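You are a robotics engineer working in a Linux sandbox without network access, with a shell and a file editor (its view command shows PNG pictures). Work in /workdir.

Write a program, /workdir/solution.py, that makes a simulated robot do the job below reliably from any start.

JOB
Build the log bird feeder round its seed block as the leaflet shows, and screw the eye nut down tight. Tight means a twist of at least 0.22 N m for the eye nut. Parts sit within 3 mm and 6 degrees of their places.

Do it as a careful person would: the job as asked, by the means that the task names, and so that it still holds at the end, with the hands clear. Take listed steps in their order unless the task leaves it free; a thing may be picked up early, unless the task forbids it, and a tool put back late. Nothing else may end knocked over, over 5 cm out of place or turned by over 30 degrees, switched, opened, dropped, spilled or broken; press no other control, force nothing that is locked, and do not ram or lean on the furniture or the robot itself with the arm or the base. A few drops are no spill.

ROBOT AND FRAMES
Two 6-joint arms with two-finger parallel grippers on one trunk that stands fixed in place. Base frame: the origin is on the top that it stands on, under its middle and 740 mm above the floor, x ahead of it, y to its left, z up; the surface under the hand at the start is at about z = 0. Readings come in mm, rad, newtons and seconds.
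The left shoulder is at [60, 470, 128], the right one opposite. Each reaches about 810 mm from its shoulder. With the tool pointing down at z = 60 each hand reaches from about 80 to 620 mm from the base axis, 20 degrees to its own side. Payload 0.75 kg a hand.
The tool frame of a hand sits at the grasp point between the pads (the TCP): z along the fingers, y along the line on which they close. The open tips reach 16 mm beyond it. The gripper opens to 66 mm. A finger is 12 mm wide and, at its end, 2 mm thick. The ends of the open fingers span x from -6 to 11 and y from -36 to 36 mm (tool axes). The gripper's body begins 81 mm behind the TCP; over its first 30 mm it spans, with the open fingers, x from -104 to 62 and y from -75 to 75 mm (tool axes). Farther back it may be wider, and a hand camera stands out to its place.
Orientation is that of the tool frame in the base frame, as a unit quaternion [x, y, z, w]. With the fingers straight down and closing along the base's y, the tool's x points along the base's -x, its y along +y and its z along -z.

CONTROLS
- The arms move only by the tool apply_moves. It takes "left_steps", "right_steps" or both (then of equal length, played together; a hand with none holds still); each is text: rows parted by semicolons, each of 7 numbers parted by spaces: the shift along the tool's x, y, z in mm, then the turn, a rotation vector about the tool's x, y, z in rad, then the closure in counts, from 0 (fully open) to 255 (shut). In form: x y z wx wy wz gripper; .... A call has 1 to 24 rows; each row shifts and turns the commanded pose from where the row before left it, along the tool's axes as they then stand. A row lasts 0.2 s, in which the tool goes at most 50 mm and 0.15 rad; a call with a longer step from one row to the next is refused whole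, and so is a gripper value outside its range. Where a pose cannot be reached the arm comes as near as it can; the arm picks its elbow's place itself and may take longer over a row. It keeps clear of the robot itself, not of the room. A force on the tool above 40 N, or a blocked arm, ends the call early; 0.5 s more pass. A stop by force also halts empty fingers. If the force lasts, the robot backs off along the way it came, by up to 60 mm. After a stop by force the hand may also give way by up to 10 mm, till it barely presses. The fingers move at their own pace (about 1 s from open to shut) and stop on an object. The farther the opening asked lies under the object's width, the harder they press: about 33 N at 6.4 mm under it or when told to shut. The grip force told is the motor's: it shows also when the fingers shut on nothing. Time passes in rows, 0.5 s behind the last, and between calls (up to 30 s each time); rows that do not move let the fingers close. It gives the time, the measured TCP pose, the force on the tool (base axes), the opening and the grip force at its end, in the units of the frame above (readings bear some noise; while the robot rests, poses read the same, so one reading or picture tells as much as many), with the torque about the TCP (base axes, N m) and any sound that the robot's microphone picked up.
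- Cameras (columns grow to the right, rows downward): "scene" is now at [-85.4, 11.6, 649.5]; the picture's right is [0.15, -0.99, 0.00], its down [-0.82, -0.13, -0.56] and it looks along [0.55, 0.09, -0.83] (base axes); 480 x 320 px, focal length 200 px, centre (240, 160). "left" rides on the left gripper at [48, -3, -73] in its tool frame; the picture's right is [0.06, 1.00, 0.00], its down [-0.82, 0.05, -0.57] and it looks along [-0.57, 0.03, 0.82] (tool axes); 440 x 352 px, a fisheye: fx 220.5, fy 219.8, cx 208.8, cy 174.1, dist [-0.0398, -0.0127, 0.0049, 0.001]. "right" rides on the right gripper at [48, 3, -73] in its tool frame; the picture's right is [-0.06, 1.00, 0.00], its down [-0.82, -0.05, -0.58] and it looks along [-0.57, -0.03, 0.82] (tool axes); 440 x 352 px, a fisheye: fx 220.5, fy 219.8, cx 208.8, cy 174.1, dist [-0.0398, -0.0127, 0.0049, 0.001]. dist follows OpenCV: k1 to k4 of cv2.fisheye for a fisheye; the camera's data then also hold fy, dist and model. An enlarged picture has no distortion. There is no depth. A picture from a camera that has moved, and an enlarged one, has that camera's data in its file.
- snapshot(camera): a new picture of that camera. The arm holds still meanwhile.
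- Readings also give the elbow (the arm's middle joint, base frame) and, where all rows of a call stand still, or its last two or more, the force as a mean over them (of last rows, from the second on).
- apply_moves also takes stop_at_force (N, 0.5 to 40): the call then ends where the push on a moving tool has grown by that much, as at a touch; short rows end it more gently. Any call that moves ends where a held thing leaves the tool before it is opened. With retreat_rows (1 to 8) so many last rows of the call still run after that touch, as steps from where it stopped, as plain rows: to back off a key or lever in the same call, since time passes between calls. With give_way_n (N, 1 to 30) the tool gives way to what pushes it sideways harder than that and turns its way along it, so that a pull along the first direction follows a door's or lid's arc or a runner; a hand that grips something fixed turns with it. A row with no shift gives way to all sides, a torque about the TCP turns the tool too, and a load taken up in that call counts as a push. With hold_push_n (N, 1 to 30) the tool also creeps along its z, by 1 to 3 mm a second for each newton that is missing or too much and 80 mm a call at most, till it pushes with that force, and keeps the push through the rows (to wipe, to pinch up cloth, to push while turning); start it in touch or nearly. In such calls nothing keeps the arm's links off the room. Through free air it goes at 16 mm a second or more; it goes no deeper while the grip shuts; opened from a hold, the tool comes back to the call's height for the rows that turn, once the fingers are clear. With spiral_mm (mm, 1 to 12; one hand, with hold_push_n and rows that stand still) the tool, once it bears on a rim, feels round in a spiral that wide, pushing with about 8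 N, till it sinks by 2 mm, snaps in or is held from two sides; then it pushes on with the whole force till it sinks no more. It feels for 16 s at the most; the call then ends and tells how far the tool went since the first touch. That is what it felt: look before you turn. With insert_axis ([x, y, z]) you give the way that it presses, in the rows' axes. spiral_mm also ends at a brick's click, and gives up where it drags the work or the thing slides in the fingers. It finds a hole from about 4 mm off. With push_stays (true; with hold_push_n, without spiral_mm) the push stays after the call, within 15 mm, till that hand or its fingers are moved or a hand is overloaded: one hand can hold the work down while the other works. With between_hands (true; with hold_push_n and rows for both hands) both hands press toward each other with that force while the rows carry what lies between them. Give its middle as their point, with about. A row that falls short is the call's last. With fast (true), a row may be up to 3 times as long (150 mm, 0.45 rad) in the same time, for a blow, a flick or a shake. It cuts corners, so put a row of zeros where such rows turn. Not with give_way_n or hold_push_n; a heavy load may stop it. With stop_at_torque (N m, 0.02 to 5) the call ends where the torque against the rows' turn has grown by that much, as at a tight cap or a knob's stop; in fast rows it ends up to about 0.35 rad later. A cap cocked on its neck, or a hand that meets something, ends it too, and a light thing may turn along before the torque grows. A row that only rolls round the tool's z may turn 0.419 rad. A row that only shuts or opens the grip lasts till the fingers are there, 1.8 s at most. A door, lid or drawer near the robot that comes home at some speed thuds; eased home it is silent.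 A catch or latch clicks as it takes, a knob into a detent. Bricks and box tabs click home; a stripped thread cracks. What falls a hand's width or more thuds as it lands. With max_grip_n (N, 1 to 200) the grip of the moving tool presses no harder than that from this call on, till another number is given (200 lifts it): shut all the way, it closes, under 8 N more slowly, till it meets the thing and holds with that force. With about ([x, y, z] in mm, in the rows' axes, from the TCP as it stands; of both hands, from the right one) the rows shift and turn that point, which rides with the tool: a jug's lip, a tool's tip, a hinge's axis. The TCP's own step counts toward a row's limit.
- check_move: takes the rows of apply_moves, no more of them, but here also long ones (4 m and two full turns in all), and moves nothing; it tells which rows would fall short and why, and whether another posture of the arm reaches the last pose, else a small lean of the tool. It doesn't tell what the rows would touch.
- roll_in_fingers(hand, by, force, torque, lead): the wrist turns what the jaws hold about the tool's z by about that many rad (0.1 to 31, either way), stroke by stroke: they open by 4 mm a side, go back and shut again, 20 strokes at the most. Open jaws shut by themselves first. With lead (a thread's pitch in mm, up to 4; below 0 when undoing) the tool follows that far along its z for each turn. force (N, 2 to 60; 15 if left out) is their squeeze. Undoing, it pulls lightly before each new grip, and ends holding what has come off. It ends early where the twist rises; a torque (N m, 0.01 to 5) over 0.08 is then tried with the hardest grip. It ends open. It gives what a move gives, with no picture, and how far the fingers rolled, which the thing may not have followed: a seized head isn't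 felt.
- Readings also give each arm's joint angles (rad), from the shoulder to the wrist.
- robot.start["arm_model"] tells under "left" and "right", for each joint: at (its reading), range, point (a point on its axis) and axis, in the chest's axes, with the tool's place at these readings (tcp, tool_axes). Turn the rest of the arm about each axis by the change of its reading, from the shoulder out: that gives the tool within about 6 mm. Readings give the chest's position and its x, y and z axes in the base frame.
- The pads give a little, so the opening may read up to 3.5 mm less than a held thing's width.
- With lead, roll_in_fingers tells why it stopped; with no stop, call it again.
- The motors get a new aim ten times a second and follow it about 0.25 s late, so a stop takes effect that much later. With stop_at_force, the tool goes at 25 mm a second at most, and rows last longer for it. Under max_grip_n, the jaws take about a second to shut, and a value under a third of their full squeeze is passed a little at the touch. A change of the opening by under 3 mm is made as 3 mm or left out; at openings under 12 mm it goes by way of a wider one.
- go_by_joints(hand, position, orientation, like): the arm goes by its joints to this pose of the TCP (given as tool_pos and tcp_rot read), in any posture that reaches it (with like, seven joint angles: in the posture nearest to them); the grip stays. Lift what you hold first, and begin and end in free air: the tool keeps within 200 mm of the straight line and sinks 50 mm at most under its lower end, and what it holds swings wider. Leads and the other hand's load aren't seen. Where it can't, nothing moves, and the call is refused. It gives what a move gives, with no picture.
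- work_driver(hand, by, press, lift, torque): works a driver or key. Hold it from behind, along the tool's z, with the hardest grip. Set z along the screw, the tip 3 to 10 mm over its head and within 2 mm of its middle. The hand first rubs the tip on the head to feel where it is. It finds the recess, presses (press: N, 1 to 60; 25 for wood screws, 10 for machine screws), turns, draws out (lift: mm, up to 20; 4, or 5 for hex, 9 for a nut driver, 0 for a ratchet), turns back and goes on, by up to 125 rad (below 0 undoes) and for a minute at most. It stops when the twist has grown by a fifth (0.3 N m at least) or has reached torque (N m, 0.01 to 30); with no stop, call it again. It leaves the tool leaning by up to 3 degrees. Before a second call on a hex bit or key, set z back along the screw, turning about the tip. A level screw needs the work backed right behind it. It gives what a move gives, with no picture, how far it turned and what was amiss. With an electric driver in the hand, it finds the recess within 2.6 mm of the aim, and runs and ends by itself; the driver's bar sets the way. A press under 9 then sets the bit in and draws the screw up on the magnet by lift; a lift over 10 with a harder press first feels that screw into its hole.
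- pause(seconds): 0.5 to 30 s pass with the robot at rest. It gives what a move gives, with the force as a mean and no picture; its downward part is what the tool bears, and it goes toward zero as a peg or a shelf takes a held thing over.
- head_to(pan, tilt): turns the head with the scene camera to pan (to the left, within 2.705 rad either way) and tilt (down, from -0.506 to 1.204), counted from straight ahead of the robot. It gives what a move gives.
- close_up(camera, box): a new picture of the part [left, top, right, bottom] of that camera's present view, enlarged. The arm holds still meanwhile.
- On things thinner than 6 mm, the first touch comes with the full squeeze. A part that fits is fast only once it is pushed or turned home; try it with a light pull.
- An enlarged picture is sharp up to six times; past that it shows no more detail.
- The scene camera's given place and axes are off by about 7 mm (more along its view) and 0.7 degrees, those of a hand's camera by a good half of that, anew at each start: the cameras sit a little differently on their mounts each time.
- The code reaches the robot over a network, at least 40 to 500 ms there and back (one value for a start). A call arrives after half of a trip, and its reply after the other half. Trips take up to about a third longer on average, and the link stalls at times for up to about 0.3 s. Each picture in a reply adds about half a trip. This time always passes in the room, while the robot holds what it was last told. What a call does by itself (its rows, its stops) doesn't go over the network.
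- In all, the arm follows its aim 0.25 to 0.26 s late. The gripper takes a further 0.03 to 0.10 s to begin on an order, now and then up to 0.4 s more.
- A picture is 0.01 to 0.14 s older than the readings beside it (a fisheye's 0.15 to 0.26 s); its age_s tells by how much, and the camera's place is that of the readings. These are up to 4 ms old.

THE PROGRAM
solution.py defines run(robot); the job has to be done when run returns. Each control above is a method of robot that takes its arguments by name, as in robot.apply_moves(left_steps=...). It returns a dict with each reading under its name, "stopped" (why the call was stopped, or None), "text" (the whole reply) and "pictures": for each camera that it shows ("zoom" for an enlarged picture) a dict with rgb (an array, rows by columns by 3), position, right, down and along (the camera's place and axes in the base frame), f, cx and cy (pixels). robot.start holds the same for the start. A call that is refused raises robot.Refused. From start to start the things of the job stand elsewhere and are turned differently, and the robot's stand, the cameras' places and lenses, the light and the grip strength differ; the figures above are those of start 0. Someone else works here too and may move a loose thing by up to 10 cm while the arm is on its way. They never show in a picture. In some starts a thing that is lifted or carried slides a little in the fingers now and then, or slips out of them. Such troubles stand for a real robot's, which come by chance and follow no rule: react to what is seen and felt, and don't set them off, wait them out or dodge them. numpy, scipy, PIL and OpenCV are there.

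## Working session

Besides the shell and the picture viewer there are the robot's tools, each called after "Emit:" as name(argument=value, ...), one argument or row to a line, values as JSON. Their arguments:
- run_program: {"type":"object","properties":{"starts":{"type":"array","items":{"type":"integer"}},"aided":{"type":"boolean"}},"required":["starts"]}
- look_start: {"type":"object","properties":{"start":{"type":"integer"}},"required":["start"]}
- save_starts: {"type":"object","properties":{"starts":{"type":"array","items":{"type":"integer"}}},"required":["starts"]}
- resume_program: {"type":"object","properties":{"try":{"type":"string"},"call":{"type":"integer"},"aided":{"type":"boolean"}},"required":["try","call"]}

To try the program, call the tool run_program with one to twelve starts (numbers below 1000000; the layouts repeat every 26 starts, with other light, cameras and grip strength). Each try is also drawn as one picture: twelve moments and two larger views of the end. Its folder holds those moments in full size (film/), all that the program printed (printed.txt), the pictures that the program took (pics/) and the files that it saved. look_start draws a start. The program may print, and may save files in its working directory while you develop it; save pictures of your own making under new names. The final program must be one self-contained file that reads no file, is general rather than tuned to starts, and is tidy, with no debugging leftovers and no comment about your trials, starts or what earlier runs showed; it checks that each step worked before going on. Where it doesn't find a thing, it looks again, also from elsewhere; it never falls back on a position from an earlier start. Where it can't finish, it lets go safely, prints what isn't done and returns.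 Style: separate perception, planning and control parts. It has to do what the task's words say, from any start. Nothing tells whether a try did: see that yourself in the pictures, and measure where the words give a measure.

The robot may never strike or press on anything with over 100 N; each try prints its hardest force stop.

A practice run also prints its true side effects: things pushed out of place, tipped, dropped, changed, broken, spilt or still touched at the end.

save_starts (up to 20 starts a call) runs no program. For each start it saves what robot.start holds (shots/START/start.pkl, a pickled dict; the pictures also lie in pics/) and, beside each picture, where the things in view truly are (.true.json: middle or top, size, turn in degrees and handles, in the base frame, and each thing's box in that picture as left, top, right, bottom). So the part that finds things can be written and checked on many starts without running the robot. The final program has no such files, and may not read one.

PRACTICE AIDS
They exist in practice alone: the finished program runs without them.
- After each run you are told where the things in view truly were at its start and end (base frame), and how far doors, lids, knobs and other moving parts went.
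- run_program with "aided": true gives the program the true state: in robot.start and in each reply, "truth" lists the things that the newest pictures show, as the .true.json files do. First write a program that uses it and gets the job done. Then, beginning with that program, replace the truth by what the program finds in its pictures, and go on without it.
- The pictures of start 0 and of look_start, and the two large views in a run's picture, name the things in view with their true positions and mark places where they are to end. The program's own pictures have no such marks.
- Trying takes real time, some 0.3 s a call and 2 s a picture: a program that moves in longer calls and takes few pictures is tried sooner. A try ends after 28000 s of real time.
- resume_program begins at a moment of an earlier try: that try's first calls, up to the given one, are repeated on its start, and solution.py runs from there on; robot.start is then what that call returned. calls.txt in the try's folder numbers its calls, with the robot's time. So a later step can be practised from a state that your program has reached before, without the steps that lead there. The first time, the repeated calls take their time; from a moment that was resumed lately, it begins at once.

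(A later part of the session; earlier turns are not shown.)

```bash
cd /workdir; ls; wc -l src/*.py exp/*.py
```

```text
build.py
dev.py
dimfit.py
exp
found.pkl
groups.pkl
groups2.pkl
groups3.pkl
kin.py
layouts.py
m.png
m0.png
m1.png
m2.png
mont.py
pics
recs.pkl
runs
shots
solution.py
src
src_ctx5
start0
summ.py
t1.py
t10.py
t11.py
t12.py
t13.py
t14.py
t15.py
t16.py
t17.py
t18.py
t19.py
t2.py
t20.py
t21.py
t22.py
t23.py
t24.py
t25.py
t26.py
t3.py
t4.py
t5.py
t6.py
t7.py
t8.py
t9.py
   271 src/a_geometry.py
   166 src/b_shapes.py
   130 src/b_tkinds.py
   376 src/c_vision.py
   198 src/d_search.py
    68 src/f_kinematics.py
   437 src/g_planning.py
   297 src/h_control.py
   239 src/i_looks.py
   279 src/j_hands.py
   198 src/k_job.py
   136 exp/dbg.py
    77 exp/dbg_old.py
    13 exp/direct.py
    23 exp/e1.py
    32 exp/e10.py
     9 exp/e11.py
    36 exp/e12.py
    29 exp/e13.py
    14 exp/e14.py
    22 exp/e15.py
    28 exp/e16.py
    12 exp/e2.py
    14 exp/e3.py
    30 exp/e4.py
    18 exp/e5.py
    25 exp/e6.py
    25 exp/e7.py
    13 exp/e8.py
    35 exp/e9.py
    10 exp/fix.py
    26 exp/simple.py
     8 exp/tell.py
  3294 total
```

```bash
cd /workdir; cat src/a_geometry.py src/b_shapes.py src/b_tkinds.py
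```

```text
"""Build the log bird feeder round its seed block and screw the eye nut tight.

The file has five parts: geometry and part shapes, perception (fitting the shapes to
pictures), planning (grasps, reach, free paths), control (moving the arms) and the job.
Lengths are in mm; a pose is a 4 x 4 matrix.
"""
import collections
import contextlib
import copy
import itertools

import cv2
import numpy as np
from scipy.ndimage import map_coordinates
from scipy.spatial import ConvexHull, cKDTree
from scipy.spatial.transform import Rotation

# ======================================================================================
# Geometry
# ======================================================================================

X, Y, Z = np.eye(3)
DEG = np.pi / 180


def unit(v):
    v = np.asarray(v, float)
    return v / np.maximum(np.linalg.norm(v, axis=-1, keepdims=True), 1e-12)


def rotation(vector):
    return cv2.Rodrigues(np.asarray(vector, float))[0]


def rotvec(matrix):
    return Rotation.from_matrix(matrix[:3, :3]).as_rotvec()


def pose(position=(0, 0, 0), axes=None):
    out = np.eye(4)
    out[:3, 3] = position
    if axes is not None:
        out[:3, :3] = axes
    return out


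def shift(x=0.0, y=0.0, z=0.0):
    return pose((x, y, z))


def turn(axis, degrees):
    return pose(axes=rotation(np.asarray(axis, float) * degrees * DEG))


def inverse(p):
    return np.linalg.inv(p)


def carry(p, points):
    """The points, given in the frame of pose p (or of each of several), in the parent frame."""
    origin = p[:3, 3] if p.ndim == 2 else p[..., None, :3, 3]
    return np.asarray(points, float) @ np.swapaxes(p[..., :3, :3], -1, -2) + origin


def nudge(p, twist):
    """Pose p shifted by twist[:3] and turned by twist[3:] about its own origin."""
    return pose(p[:3, 3] + twist[:3], rotation(twist[3:]) @ p[:3, :3])


def offset(p, origin):
    """The twist that nudges pose origin onto pose p."""
    return np.concatenate([p[:3, 3] - origin[:3, 3], rotvec(p[:3, :3] @ origin[:3, :3].T)])


def apart(p, q):
    """Distance in mm and angle in degrees between two poses."""
    twist = offset(p, q)
    return np.linalg.norm(twist[:3]), np.linalg.norm(twist[3:]) / DEG


def line(start, end, step=5.0):
    """Poses evenly spread from start to end, about so many mm (or half as many degrees) apart."""
    distance, angle = apart(end, start)
    count = int(max(distance, 2 * angle) / step) + 2
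    return np.array([nudge(start, share * offset(end, start)) for share in np.linspace(0, 1, count)])


def axes_from(z, x):
    """Right-handed axes with the given z, and their x as near as can be to the given one."""
    z = unit(z)
    x = unit(np.asarray(x, float) - z * np.dot(x, z))
    return np.column_stack([x, np.cross(z, x), z])


def tilt_of(direction):
    """The angle in degrees between a direction and straight up."""
    return np.arccos(np.clip(unit(direction)[2], -1, 1)) / DEG


def heading(direction):
    return np.arctan2(direction[1], direction[0]) / DEG


def wrapped(degrees, period=360.0):
    return (degrees + period / 2) % period - period / 2


class Solid:
    """A convex piece of one material: the hull of some corner points."""

    def __init__(self, corners, material):
        hull = ConvexHull(corners)
        self.material = material
        self.corners = hull.points[hull.vertices]
        self.triangles = hull.points[hull.simplices]
        self.triangle_normals = hull.equations[:, :3]
        _, first = np.unique(np.round(hull.equations, 4) + 0.0, axis=0, return_index=True)
        self.planes = hull.equations[first]
        self.low, self.high = hull.min_bound, hull.max_bound
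        self.edges = []
        for a, others in enumerate(hull.neighbors):
            for k, b in enumerate(others):
                normals = hull.equations[[a, b], :3]
                if a < b and normals[0] @ normals[1] < 0.9999:
                    self.edges.append((*hull.points[np.delete(hull.simplices[a], k)], *normals))

    def depth(self, points):
        """How far the points lie inside (negative outside)."""
        return -(points @ self.planes[:, :3].T + self.planes[:, 3]).max(axis=1)

    def entry(self, eye, rays):
        """For each ray from the eye, the multiple of it at which it enters (inf: it misses)."""
        gap = -(self.planes[:, :3] @ eye + self.planes[:, 3])
        rate = rays @ self.planes[:, :3].T
        rate[np.abs(rate) < 1e-9] = 1e-9
        reach = gap / rate
        enter = np.where(rate < 0, reach, 0).max(axis=1)
        leave = np.where(rate > 0, reach, np.inf).min(axis=1)
        return np.where(enter < leave, enter, np.inf)


class Shape:
    """A union of solids, sampled for its visible edges and for its skin."""

    def __init__(self, solids, marks=(), step=3.0, creases=True):
        self.solids = solids
        self.corners = np.vstack([s.corners for s in solids])
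        self.low, self.high = self.corners.min(axis=0), self.corners.max(axis=0)
        self._sample_edges(marks, step)
        self._sample_skin(step)
        self.sharp &= creases

    def _covered(self, points, own):
        inside = np.zeros(len(points), bool)
        for solid in self.solids:
            if solid is not own:
                inside |= solid.depth(points) > 0
        return inside

    def _sample_edges(self, marks, step):
        """Each sample: point, tangent, the two face normals, its length and its material."""
        blocks = []
        for solid in [*self.solids, None]:
            rows = []
            for a, b, n1, n2 in (solid.edges if solid else marks):
                length = np.linalg.norm(b - a)
                count = max(1, int(round(length / step)))
                for t in (np.arange(count) + 0.5) / count:
                    rows.append([*(a + t * (b - a)), *unit(b - a), *n1, *n2, length / count,
                                 solid.material if solid else ANY])
            if rows:
                rows = np.array(rows)
                point, n1, n2 = rows[:, 0:3], rows[:, 6:9], rows[:, 9:12]
                if solid:
                    rows = rows[~self._covered(point + 0.3 * n1 - 0.1 * n2, solid)
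                                & ~self._covered(point + 0.3 * n2 - 0.1 * n1, solid)]
                blocks.append(rows)
        rows = np.vstack(blocks)
        self.points, self.tangents = rows[:, 0:3], rows[:, 3:6]
        self.normals = rows[:, 6:9], rows[:, 9:12]
        self.lengths, self.materials = rows[:, 12], rows[:, 13].astype(int)
        self.sharp = (np.sum(rows[:, 6:9] * rows[:, 9:12], axis=1) < 0.8) | (self.materials == ANY)

    def _sample_skin(self, step):
        random = np.random.default_rng(0)
        blocks = []
        for solid in self.solids:
            a, b, c = solid.triangles.transpose(1, 0, 2)
            area = np.linalg.norm(np.cross(b - a, c - a), axis=1) / 2
            pick = random.choice(len(area), int(4 * area.sum() / step ** 2) + 8, p=area / area.sum())
            points = np.einsum('nk,nkj->nj', random.dirichlet([1, 1, 1], len(pick)), solid.triangles[pick])
            normals = solid.triangle_normals[pick]
            rows = np.column_stack([points, normals, np.full(len(pick), solid.material)])
            blocks.append(rows[~self._covered(points + 0.3 * normals, solid)])
        rows = np.vstack(blocks)
        rows = rows[np.sort(np.unique(np.floor(rows[:, :3] / step), axis=0, return_index=True)[1])]
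        rows = random.permutation(rows)
        self.skin, self.skin_normals, self.skin_materials = rows[:, :3], rows[:, 3:6], rows[:, 6].astype(int)

    def distance(self, points):
        """A lower bound of how far the points lie outside."""
        return np.min([-solid.depth(points) for solid in self.solids], axis=0)

    def dots(self, spacing):
        """Points about so far apart that cover the surface, its edges included."""
        points = np.vstack([self.corners, self.points[self.sharp], self.skin])
        tree, open_ = cKDTree(points), np.ones(len(points), bool)
        chosen = []
        for k in range(len(points)):
            if open_[k]:
                chosen.append(k)
                open_[tree.query_ball_point(points[k], 0.8 * spacing)] = False
        return points[chosen]

    def outline(self, eye):
        """Indices of the edge samples that face the eye, and which of them are silhouette."""
        toward = eye - self.points
        front = [np.sum(toward * n, axis=1) > 0 for n in self.normals]
        rim = front[0] != front[1]
        index = np.flatnonzero(rim | (self.sharp & front[0]))
        return index, rim[index]

    def entry(self, eye, rays):
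        """The multiple of each ray at which it first meets the shape, and the material there."""
        nearest = np.full(len(rays), np.inf)
        material = np.full(len(rays), ANY)
        safe = np.where(np.abs(rays) < 1e-9, 1e-9, rays)

        def through_box(box, among):
            a, b = (box.low - eye) / safe[among], (box.high - eye) / safe[among]
            leave = np.maximum(a, b).min(axis=1)
            return among[(np.minimum(a, b).max(axis=1) <= leave) & (leave > 0)]

        near = through_box(self, np.arange(len(rays)))
        for solid in self.solids if len(near) else ():
            index = through_box(solid, near)
            if len(index):
                reach = solid.entry(eye, rays[index])
                closer = reach < nearest[index]
                nearest[index[closer]], material[index[closer]] = reach[closer], solid.material
        return nearest, material


class Backdrop(Shape):
    """A shape that hides nothing: it counts as lying behind all else."""

    def entry(self, eye, rays):
        reach, material = super().entry(eye, rays)
        return 2 * reach, material


def block(low, high):
    return np.array(list(itertools.product(*zip(low, high))), float)


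def circle(radius, count=32):
    angle = (np.arange(count) + 0.5) * 2 * np.pi / count
    return radius * np.column_stack([np.cos(angle), np.sin(angle)])


def extrude(section, axis, start, end):
    """Corners of a prism: a 2-D section in the other two axes, drawn along one axis."""
    return np.vstack([np.insert(np.asarray(section, float), axis, at, axis=1) for at in (start, end)])


def rim_marks(radius, height, facing):
    """The rim of a round hole in a level face, as edges."""
    ring = np.insert(circle(radius, 20), 2, height, axis=1)
    return [(a, b, facing * Z, facing * Z) for a, b in zip(ring, np.roll(ring, 1, axis=0))]


# ======================================================================================
# The shapes of the parts
# ======================================================================================

WOOD, BOARD, RED, COPPER, SEED, ROOFING, STEEL, TRAY, MAT, PAPER, BLACK, ANY = range(12)

DIM = dict(log_r=11.0, log_half=67.4, notch_at=45.0, notch_half=10.5, flat=8.0,
           floor_half=85.0, floor_top=14.0, sill_z=19.0, rod_r=2.9, rod_top=205.7, thread_z=186.0,
           seed_r=27.0, seed_half=37.5, seed_bore=4.4,
           gable_t=6.0, gable_half=67.4, gable_eave=11.2, gable_top=50.0,
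           ridge_w=11.0, ridge_half=80.0, ridge_h=21.0, roof_half=78.2, roof_w=88.0, roof_drop=72.0, roof_t=6.2,
           roof_z=21.9, roof_hole=4.4,
           collar_r0=14.0, collar_r1=11.0, collar_h=9.0, collar_bore=3.75,
           boss_r=9.0, boss_h=11.0, ring_r=13.3, ring_t=3.5, ring_z=26.0,
           tray_foot=2.7, tray_top=10.7, rail_top=18.2, rack_x=115.0, rack_y=150.0, rack_rail_x=105.5, rail_half=9.5,
           tray_x=125.0, tray_y=150.0, tray_rail_x=-45.0, tray_rail_y=-110.0, tray_rail_half=38.0,
           leaf_half=210.0, leaf_back=137.0, leaf_top=263.0, leaf_t=4.0, leaf_base=193.0, leaf_rib=125.0, leaf_rib_top=0.85,
           peg_x=88.0, peg_y0=-111.0, peg_y1=-20.0, peg_y2=60.0, peg_r=2.3, peg_top=17.5,
           tip_z=16.0, tip_a=-1.7, tip_b=8.4, tip_t=1.55, fa=-17.4, fb=17.4, fi=4.35, fo=21.6)


def log_pieces(top_notches=True, lower=-np.inf):
    """Corner sets of a log along x, with a flat notch above and below near each end."""
    d = DIM
    whole = circle(d['log_r'])
    cut = []
    for a, b in zip(whole, np.roll(whole, -1, axis=0)):
        top = d['flat'] if top_notches else np.inf
        if -d['flat'] <= a[1] <= top:
            cut.append(a)
        for level in (-d['flat'], top):
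            if (a[1] - level) * (b[1] - level) < 0:
                cut.append(a + (b - a) * (level - a[1]) / (b[1] - a[1]))
    inner, outer = d['notch_at'] - d['notch_half'], d['notch_at'] + d['notch_half']
    stops = [-d['log_half'], -outer, -inner, inner, outer, d['log_half']]
    pieces = [extrude(cut if k % 2 else whole, 0, stops[k], stops[k + 1]) for k in range(5)]
    for piece in pieces:
        piece[:, 2] = np.maximum(piece[:, 2], lower)
    return pieces


def log_shape():
    return Shape([Solid(p, WOOD) for p in log_pieces()])


def gable_shape():
    d = DIM
    h = d['gable_half']
    board = extrude([(-h, 0), (h, 0), (h, d['gable_eave']), (0, d['gable_top']), (-h, d['gable_eave'])],
                    1, -d['gable_t'], d['gable_t'])
    return Shape([Solid(p, WOOD) for p in log_pieces(top_notches=False)] + [Solid(board, RED)])


def floor_shape():
    d = DIM
    h = d['floor_half']
    solids = [Solid(block((-h, -h, 0), (h, h, d['floor_top'])), BOARD),
              Solid(extrude(circle(d['rod_r'], 16), 2, d['floor_top'], d['rod_top']), STEEL)]
    for side in (-1, 1):
        solids += [Solid(p + (0, side * d['notch_at'], d['sill_z']), WOOD)
                   for p in log_pieces(lower=d['floor_top'] - d['sill_z'] - 0.5)]
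    return Shape(solids)


def seed_shape():
    d = DIM
    h = d['seed_half']
    return Shape([Solid(extrude(circle(d['seed_r'], 48), 2, -h, h), SEED)],
                 rim_marks(d['seed_bore'], h, 1) + rim_marks(d['seed_bore'], -h, -1))


def roof_shape():
    """The ridge runs along x; the origin is the middle of the hole in its top face."""
    d = DIM
    solids = [Solid(block((-d['ridge_half'], -d['ridge_w'], -d['ridge_h']), (d['ridge_half'], d['ridge_w'], 0)), WOOD)]
    inner = np.array([d['ridge_w'], -d['roof_z']])
    slope = unit(np.array([d['roof_w'], -d['roof_drop'] + 0.87 * d['roof_t']]) - inner)
    down = np.array([slope[1], -slope[0]]) * d['roof_t']
    outer = inner + slope * (d['roof_w'] - inner[0]) / slope[0]
    for side in (-1, 1):
        section = np.array([inner, outer, outer + down, inner + down]) * (side, 1)
        solids.append(Solid(extrude(section, 0, -d['roof_half'], d['roof_half']), ROOFING))
    return Shape(solids, rim_marks(d['roof_hole'], 0, 1))


def collar_shape():
    """The origin is the middle of the wide face."""
    d = DIM
    cone = np.vstack([np.insert(circle(d['collar_r0']), 2, 0, axis=1),
                      np.insert(circle(d['collar_r1']), 2, d['collar_h'], axis=1)])
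    return Shape([Solid(cone, COPPER)],
                 rim_marks(d['collar_bore'], d['collar_h'], 1) + rim_marks(d['collar_bore'], 0, -1), step=2.0)


def nut_shape():
    """The origin is the mouth of the thread; the ring stands in the x-z plane."""
    d = DIM
    solids = [Solid(extrude(circle(d['boss_r']), 2, 0, d['boss_h']), STEEL)]
    tube = np.insert(circle(d['ring_t'], 16), 2, 0, axis=1) + (d['ring_r'], 0, 0)
    cuts = [carry(shift(z=d['ring_z']) @ turn(Y, a), tube) for a in np.linspace(0, 360, 25)]
    solids += [Solid(np.vstack(pair), STEEL) for pair in zip(cuts, cuts[1:])]
    return Shape(solids, step=2.0)


def rack_shape(loaded=False):
    d = DIM
    solids = [Solid(block((-d['rack_x'], -d['rack_y'], d['tray_foot']), (d['rack_x'], d['rack_y'], d['tray_top'])), TRAY)]
    for y in (a + b * d['notch_at'] for a in (-76, 76) for b in (-1, 1)):
        solids.append(Solid(block((-d['rack_rail_x'], y - d['rail_half'], d['tray_top']),
                                  (d['rack_rail_x'], y + d['rail_half'], d['rail_top'])), TRAY))
    for x, y in itertools.product(range(-88, 89, 44), (-76, 76)) if loaded else ():
        log = extrude(circle(d['log_r'], 16) + (x, d['rail_top'] + d['flat']), 1, y - d['log_half'], y + d['log_half'])
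        solids.append(Solid(log, WOOD))
    return Shape(solids, step=4.0)


def tray_shape():
    d = DIM
    solids = [Solid(block((-d['tray_x'], -d['tray_y'], d['tray_foot']), (d['tray_x'], d['tray_y'], d['tray_top'])), TRAY)]
    y, h = d['tray_rail_y'], d['tray_rail_half']
    for x in (d['tray_rail_x'] + b * d['notch_at'] for b in (-1, 1)):
        solids.append(Solid(block((x - d['rail_half'], y - h, d['tray_top']), (x + d['rail_half'], y + h, d['rail_top'])), TRAY))
    for y in (d['peg_y0'], d['peg_y1'], d['peg_y2']):
        solids.append(Solid(extrude(circle(d['peg_r'], 12) + (d['peg_x'], y), 2, d['tray_top'], d['peg_top']), TRAY))
    return Shape(solids, step=4.0)


def leaflet_shape():
    """The sheet leans back from its foot line, which runs along y through the origin."""
    d = DIM
    section = [(0, 0), (-d['leaf_t'], 0), (-d['leaf_back'], d['leaf_top']), (-d['leaf_back'] - d['leaf_t'], d['leaf_top'] - 1)]
    rib = [(-d['leaf_t'], 0), (10 - d['leaf_base'], 0), np.multiply(section[-1], d['leaf_rib_top'])]
    pieces = [extrude(section, 1, -d['leaf_half'], d['leaf_half']),
              block((-d['leaf_base'], -d['leaf_half'], 0), (-d['leaf_t'], d['leaf_half'], 2))]
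    pieces += [extrude(rib, 1, side * d['leaf_rib'] - 2, side * d['leaf_rib'] + 2) for side in (-1, 1)]
    return Shape([Solid(piece, PAPER) for piece in pieces], step=6.0)


def finger_sections(side):
    d = DIM
    rows = [(d['tip_z'], d['tip_a'], d['tip_b'], 0.0, d['tip_t']), (-29.0, d['fa'], d['fb'], d['fi'], d['fo']),
            (-41.0, -22.0, 29.0, 5.3, 26.0), (-56.0, -25.0, 30.0, 6.5, 28.0), (-77.0, -17.0, 22.0, 6.5, 28.0)]
    return [block((a, inner, z), (b, outer, z)) * (1, side, 1) for z, a, b, inner, outer in rows]


def fingertip_shape(side):
    return Shape([Solid(np.vstack(finger_sections(side)[:2]), BLACK)], step=2.0, creases=False)


def finger_root_shape(side):
    sections = finger_sections(side)
    return Shape([Solid(np.vstack(pair), BLACK) for pair in zip(sections[1:], sections[2:])], step=6.0)


def palm_shape():
    boxes = [((-17, -76, -102), (23, 76, -77)), ((-35, -30, -142), (20, 30, -98)),
             ((-108, -24, -142), (-34, 24, -95)), ((-35, -35, -215), (35, 35, -140)),
             ((20, -9, -97), (62, 9, -74))]
    return Shape([Solid(block(*b), BLACK) for b in boxes], step=8.0)


def limb_shape():
    """The upper arm or the forearm, along z from the joint that carries it."""
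    return Shape([Solid(extrude(circle(42, 8), 2, -20, 320), BLACK)], step=12.0)


# ======================================================================================
# The kinds of parts: where they belong, how they can lie, and how they can be held
# ======================================================================================

TIPS = {side: fingertip_shape(side) for side in (-1, 1)}
ROOTS = {side: finger_root_shape(side) for side in (-1, 1)}
PALM, LIMB = palm_shape(), limb_shape()
PAD_X = 3.3
FULL_OPENING = 66.0


def grasp(point, pitch, flip, depth, yaw=0.0, roll=0.0):
    """A tool pose that closes along y on a point, leaning toward +x by pitch.

    The fingertips reach depth beyond the point. With flip 0 the camera is on the upper side.
    """
    return (shift(*point) @ turn(Z, yaw) @ turn(X, roll) @ turn(Y, 180 + pitch) @ turn(Z, flip)
            @ shift(x=-PAD_X, z=depth - DIM['tip_z']))


class Kind:
    """What all parts of one kind share.

    count: how many there are; rests: the ways it can lie, and wobble: by how many degrees they
    may be off; alike: the turns that leave it looking the same; seated: those that its seat
    allows; grasps: rows of tool pose, width between the fingers and cost; squeeze: the grip force;
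    mouth: the height at which the rod enters it; looks: the shape that it is recognised by.
    """

    def __init__(self, name, shape, count=1, rests=(), wobble=0.05, alike=(np.eye(4),), seated=None,
                 grasps=(), squeeze=20.0, mouth=None, drop=0.0, looks=None):
        self.name, self.shape, self.count, self.wobble, self.squeeze = name, shape, count, wobble, squeeze
        self.mouth, self.drop, self.looks = mouth, drop, looks or shape
        self.rests = np.array([shift(z=-carry(rest, shape.corners)[:, 2].min()) @ rest for rest in rests] or [np.eye(4)])
        self.alike = np.array(alike)
        self.seated = self.alike if seated is None else np.array(seated)
        self.tools, self.widths, self.costs = (np.array([row[k] for row in grasps]) for k in range(3))
        self.centre, self.size = (shape.low + shape.high) / 2, np.max(shape.high - shape.low)
        self.dots = shape.dots(np.clip(self.size / 14, 4, 10))


def spins(count):
    return [turn(Z, 360 * k / count) for k in range(count)]


def either_way_up(turns):
    return turns + [t @ turn(X, 180) for t in turns]


def log_grasps():
    return [(grasp((along, 0, 0), pitch, flip, depth, roll=roll), 22.0,
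             (along / 32) ** 2 + (roll / 25) ** 2 + (pitch / 50) ** 2 + (9 - depth) / 4)
            for along in (0, 12, 22, 30, 60) for pitch in (-30, -15, 0, 15, 25, 32, 39, 46, 54)
            for roll in (-50, -40, -30, -20, -10, 0, 10, 20, 30, 40, 50) for flip in (0, 180) for depth in (5, 8)]


def gable_grasps():
    by_faces = [(grasp((along, 0, 25 - 0.2 * along), pitch, flip, 7), 12.0, (along / 20) ** 2 + (pitch / 50) ** 2)
                for along in (0, 12, 24) for pitch in range(-60, 61, 6) for flip in (0, 180)]
    by_peak = [(grasp((0, 0, 19.5), pitch, flip, 3, roll=roll), 60.0, 4.0 + (pitch / 20) ** 2)
               for roll in (-90, -84, 84, 90) for pitch in range(-30, 31, 10) for flip in (0, 180)]
    return by_faces + by_peak


def seed_grasps():
    return [(grasp((0, 0, height), pitch, flip, depth), 54.0, ((pitch - 60) / 30) ** 2 + (9 - depth) / 4 + height / 40)
            for height in (0, 12, 24) for pitch in range(42, 91, 6) for flip in (0, 180) for depth in (5, 9)]


def roof_grasps():
    return [(grasp((along, 0, -10), pitch, flip, 6), 22.0, (along / 25) ** 2 + (pitch / 60) ** 2)
            for along in (0, 12, 24, 40) for pitch in range(24, 85, 6) for flip in (0, 180)]


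def collar_grasps():
    """By the rim, with the fingertips reaching past it."""
    from_above = [(shift(x=-2.5) @ grasp((0, 0, 5 * np.sin(pitch * DEG) - 3.5), pitch, flip, 0), 27.0, ((pitch - 30) / 20) ** 2)
                  for pitch in range(20, 56, 5) for flip in (0, 180)]
    from_below = [(grasp((0, 0, 2), pitch, flip, 2), 27.0, 3.0) for pitch in (150, 165, 180) for flip in (0, 180)]
    return from_above + from_below


def collar_pinches():
    """By the cone, where the collar stands on a flat top."""
    return np.array([shift(x=-4) @ grasp((0, 0, 5 * np.sin(pitch * DEG) + 3), pitch, flip, 0)
                     for pitch in range(10, 41, 5) for flip in (0, 180)])


def nut_grasps():
    by_boss = [(grasp((0, 0, 4.5), pitch, flip, depth, yaw=yaw), 18.0, 0.5 + (6 - depth) / 3)
               for yaw in (-90, 90) for pitch in range(70, 131, 6) for flip in (0, 180) for depth in (3, 6)]
    by_ring = [(grasp((0, 0, DIM['ring_z']), pitch, flip, depth), 7.0, ((pitch - 35) / 30) ** 2 + (10 - depth) / 8)
               for pitch in range(20, 66, 5) for flip in (0, 180) for depth in (0, 10)]
    return by_boss + by_ring


UPRIGHT = np.eye(4)
FLOOR = Kind('floor', floor_shape(), alike=spins(2))
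RACK = Kind('log rack', rack_shape(), alike=spins(2), looks=rack_shape(loaded=True))
PARTS_TRAY = Kind('tray', tray_shape())
LEAFLET = Kind('leaflet', leaflet_shape())
SEED_BLOCK = Kind('seed block', seed_shape(), 1, [UPRIGHT, turn(X, 90)], 4.0, either_way_up(spins(36)),
                  grasps=seed_grasps(), squeeze=12.0, mouth=-DIM['seed_half'])
LOG = Kind('log', log_shape(), 10, [UPRIGHT], 3.0, either_way_up(spins(2)), grasps=log_grasps())
GABLE = Kind('gable', gable_shape(), 2, [UPRIGHT, turn(X, 96)], 5.0, spins(2), grasps=gable_grasps())
ROOF = Kind('roof', roof_shape(), 1, [UPRIGHT], 5.0, spins(2), grasps=roof_grasps(), squeeze=30.0, mouth=-DIM['ridge_h'])
COLLAR = Kind('collar', collar_shape(), 1, [UPRIGHT, turn(X, 180)], 4.0, spins(36), grasps=collar_grasps(), squeeze=15.0,
              mouth=0.0, drop=8.0)
NUT = Kind('eye nut', nut_shape(), 1, [UPRIGHT, turn(X, 100)], 10.0, spins(2), seated=spins(36), grasps=nut_grasps(),
           mouth=0.0)
KINDS = (LEAFLET, RACK, FLOOR, GABLE, ROOF, PARTS_TRAY, SEED_BLOCK, LOG, COLLAR, NUT)
FIXTURES = (LEAFLET, FLOOR, PARTS_TRAY, RACK)


def assembly():
    """The leaflet's steps: each a kind of part and its seats in the floor's frame."""
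    d = DIM
    steps = [(SEED_BLOCK, [shift(z=d['floor_top'] + d['seed_half'] + 1)])]
    for layer in range(1, 7):
        height = d['sill_z'] + 2 * d['flat'] * layer
        seats = [turn(Z, 90 * (layer % 2)) @ shift(0, side * d['notch_at'], height) for side in (-1, 1)]
        steps.append((LOG if layer < 6 else GABLE, seats))
    ridge = height + d['gable_top'] + 23.0
    return steps + [(ROOF, [shift(z=ridge) @ turn(Z, 90)]), (COLLAR, [shift(z=ridge)]), (NUT, [shift(z=d['rod_top'])])]


STEPS = assembly()
NUT_DOWN = STEPS[-2][1][0][2, 3] + DIM['collar_h']
```

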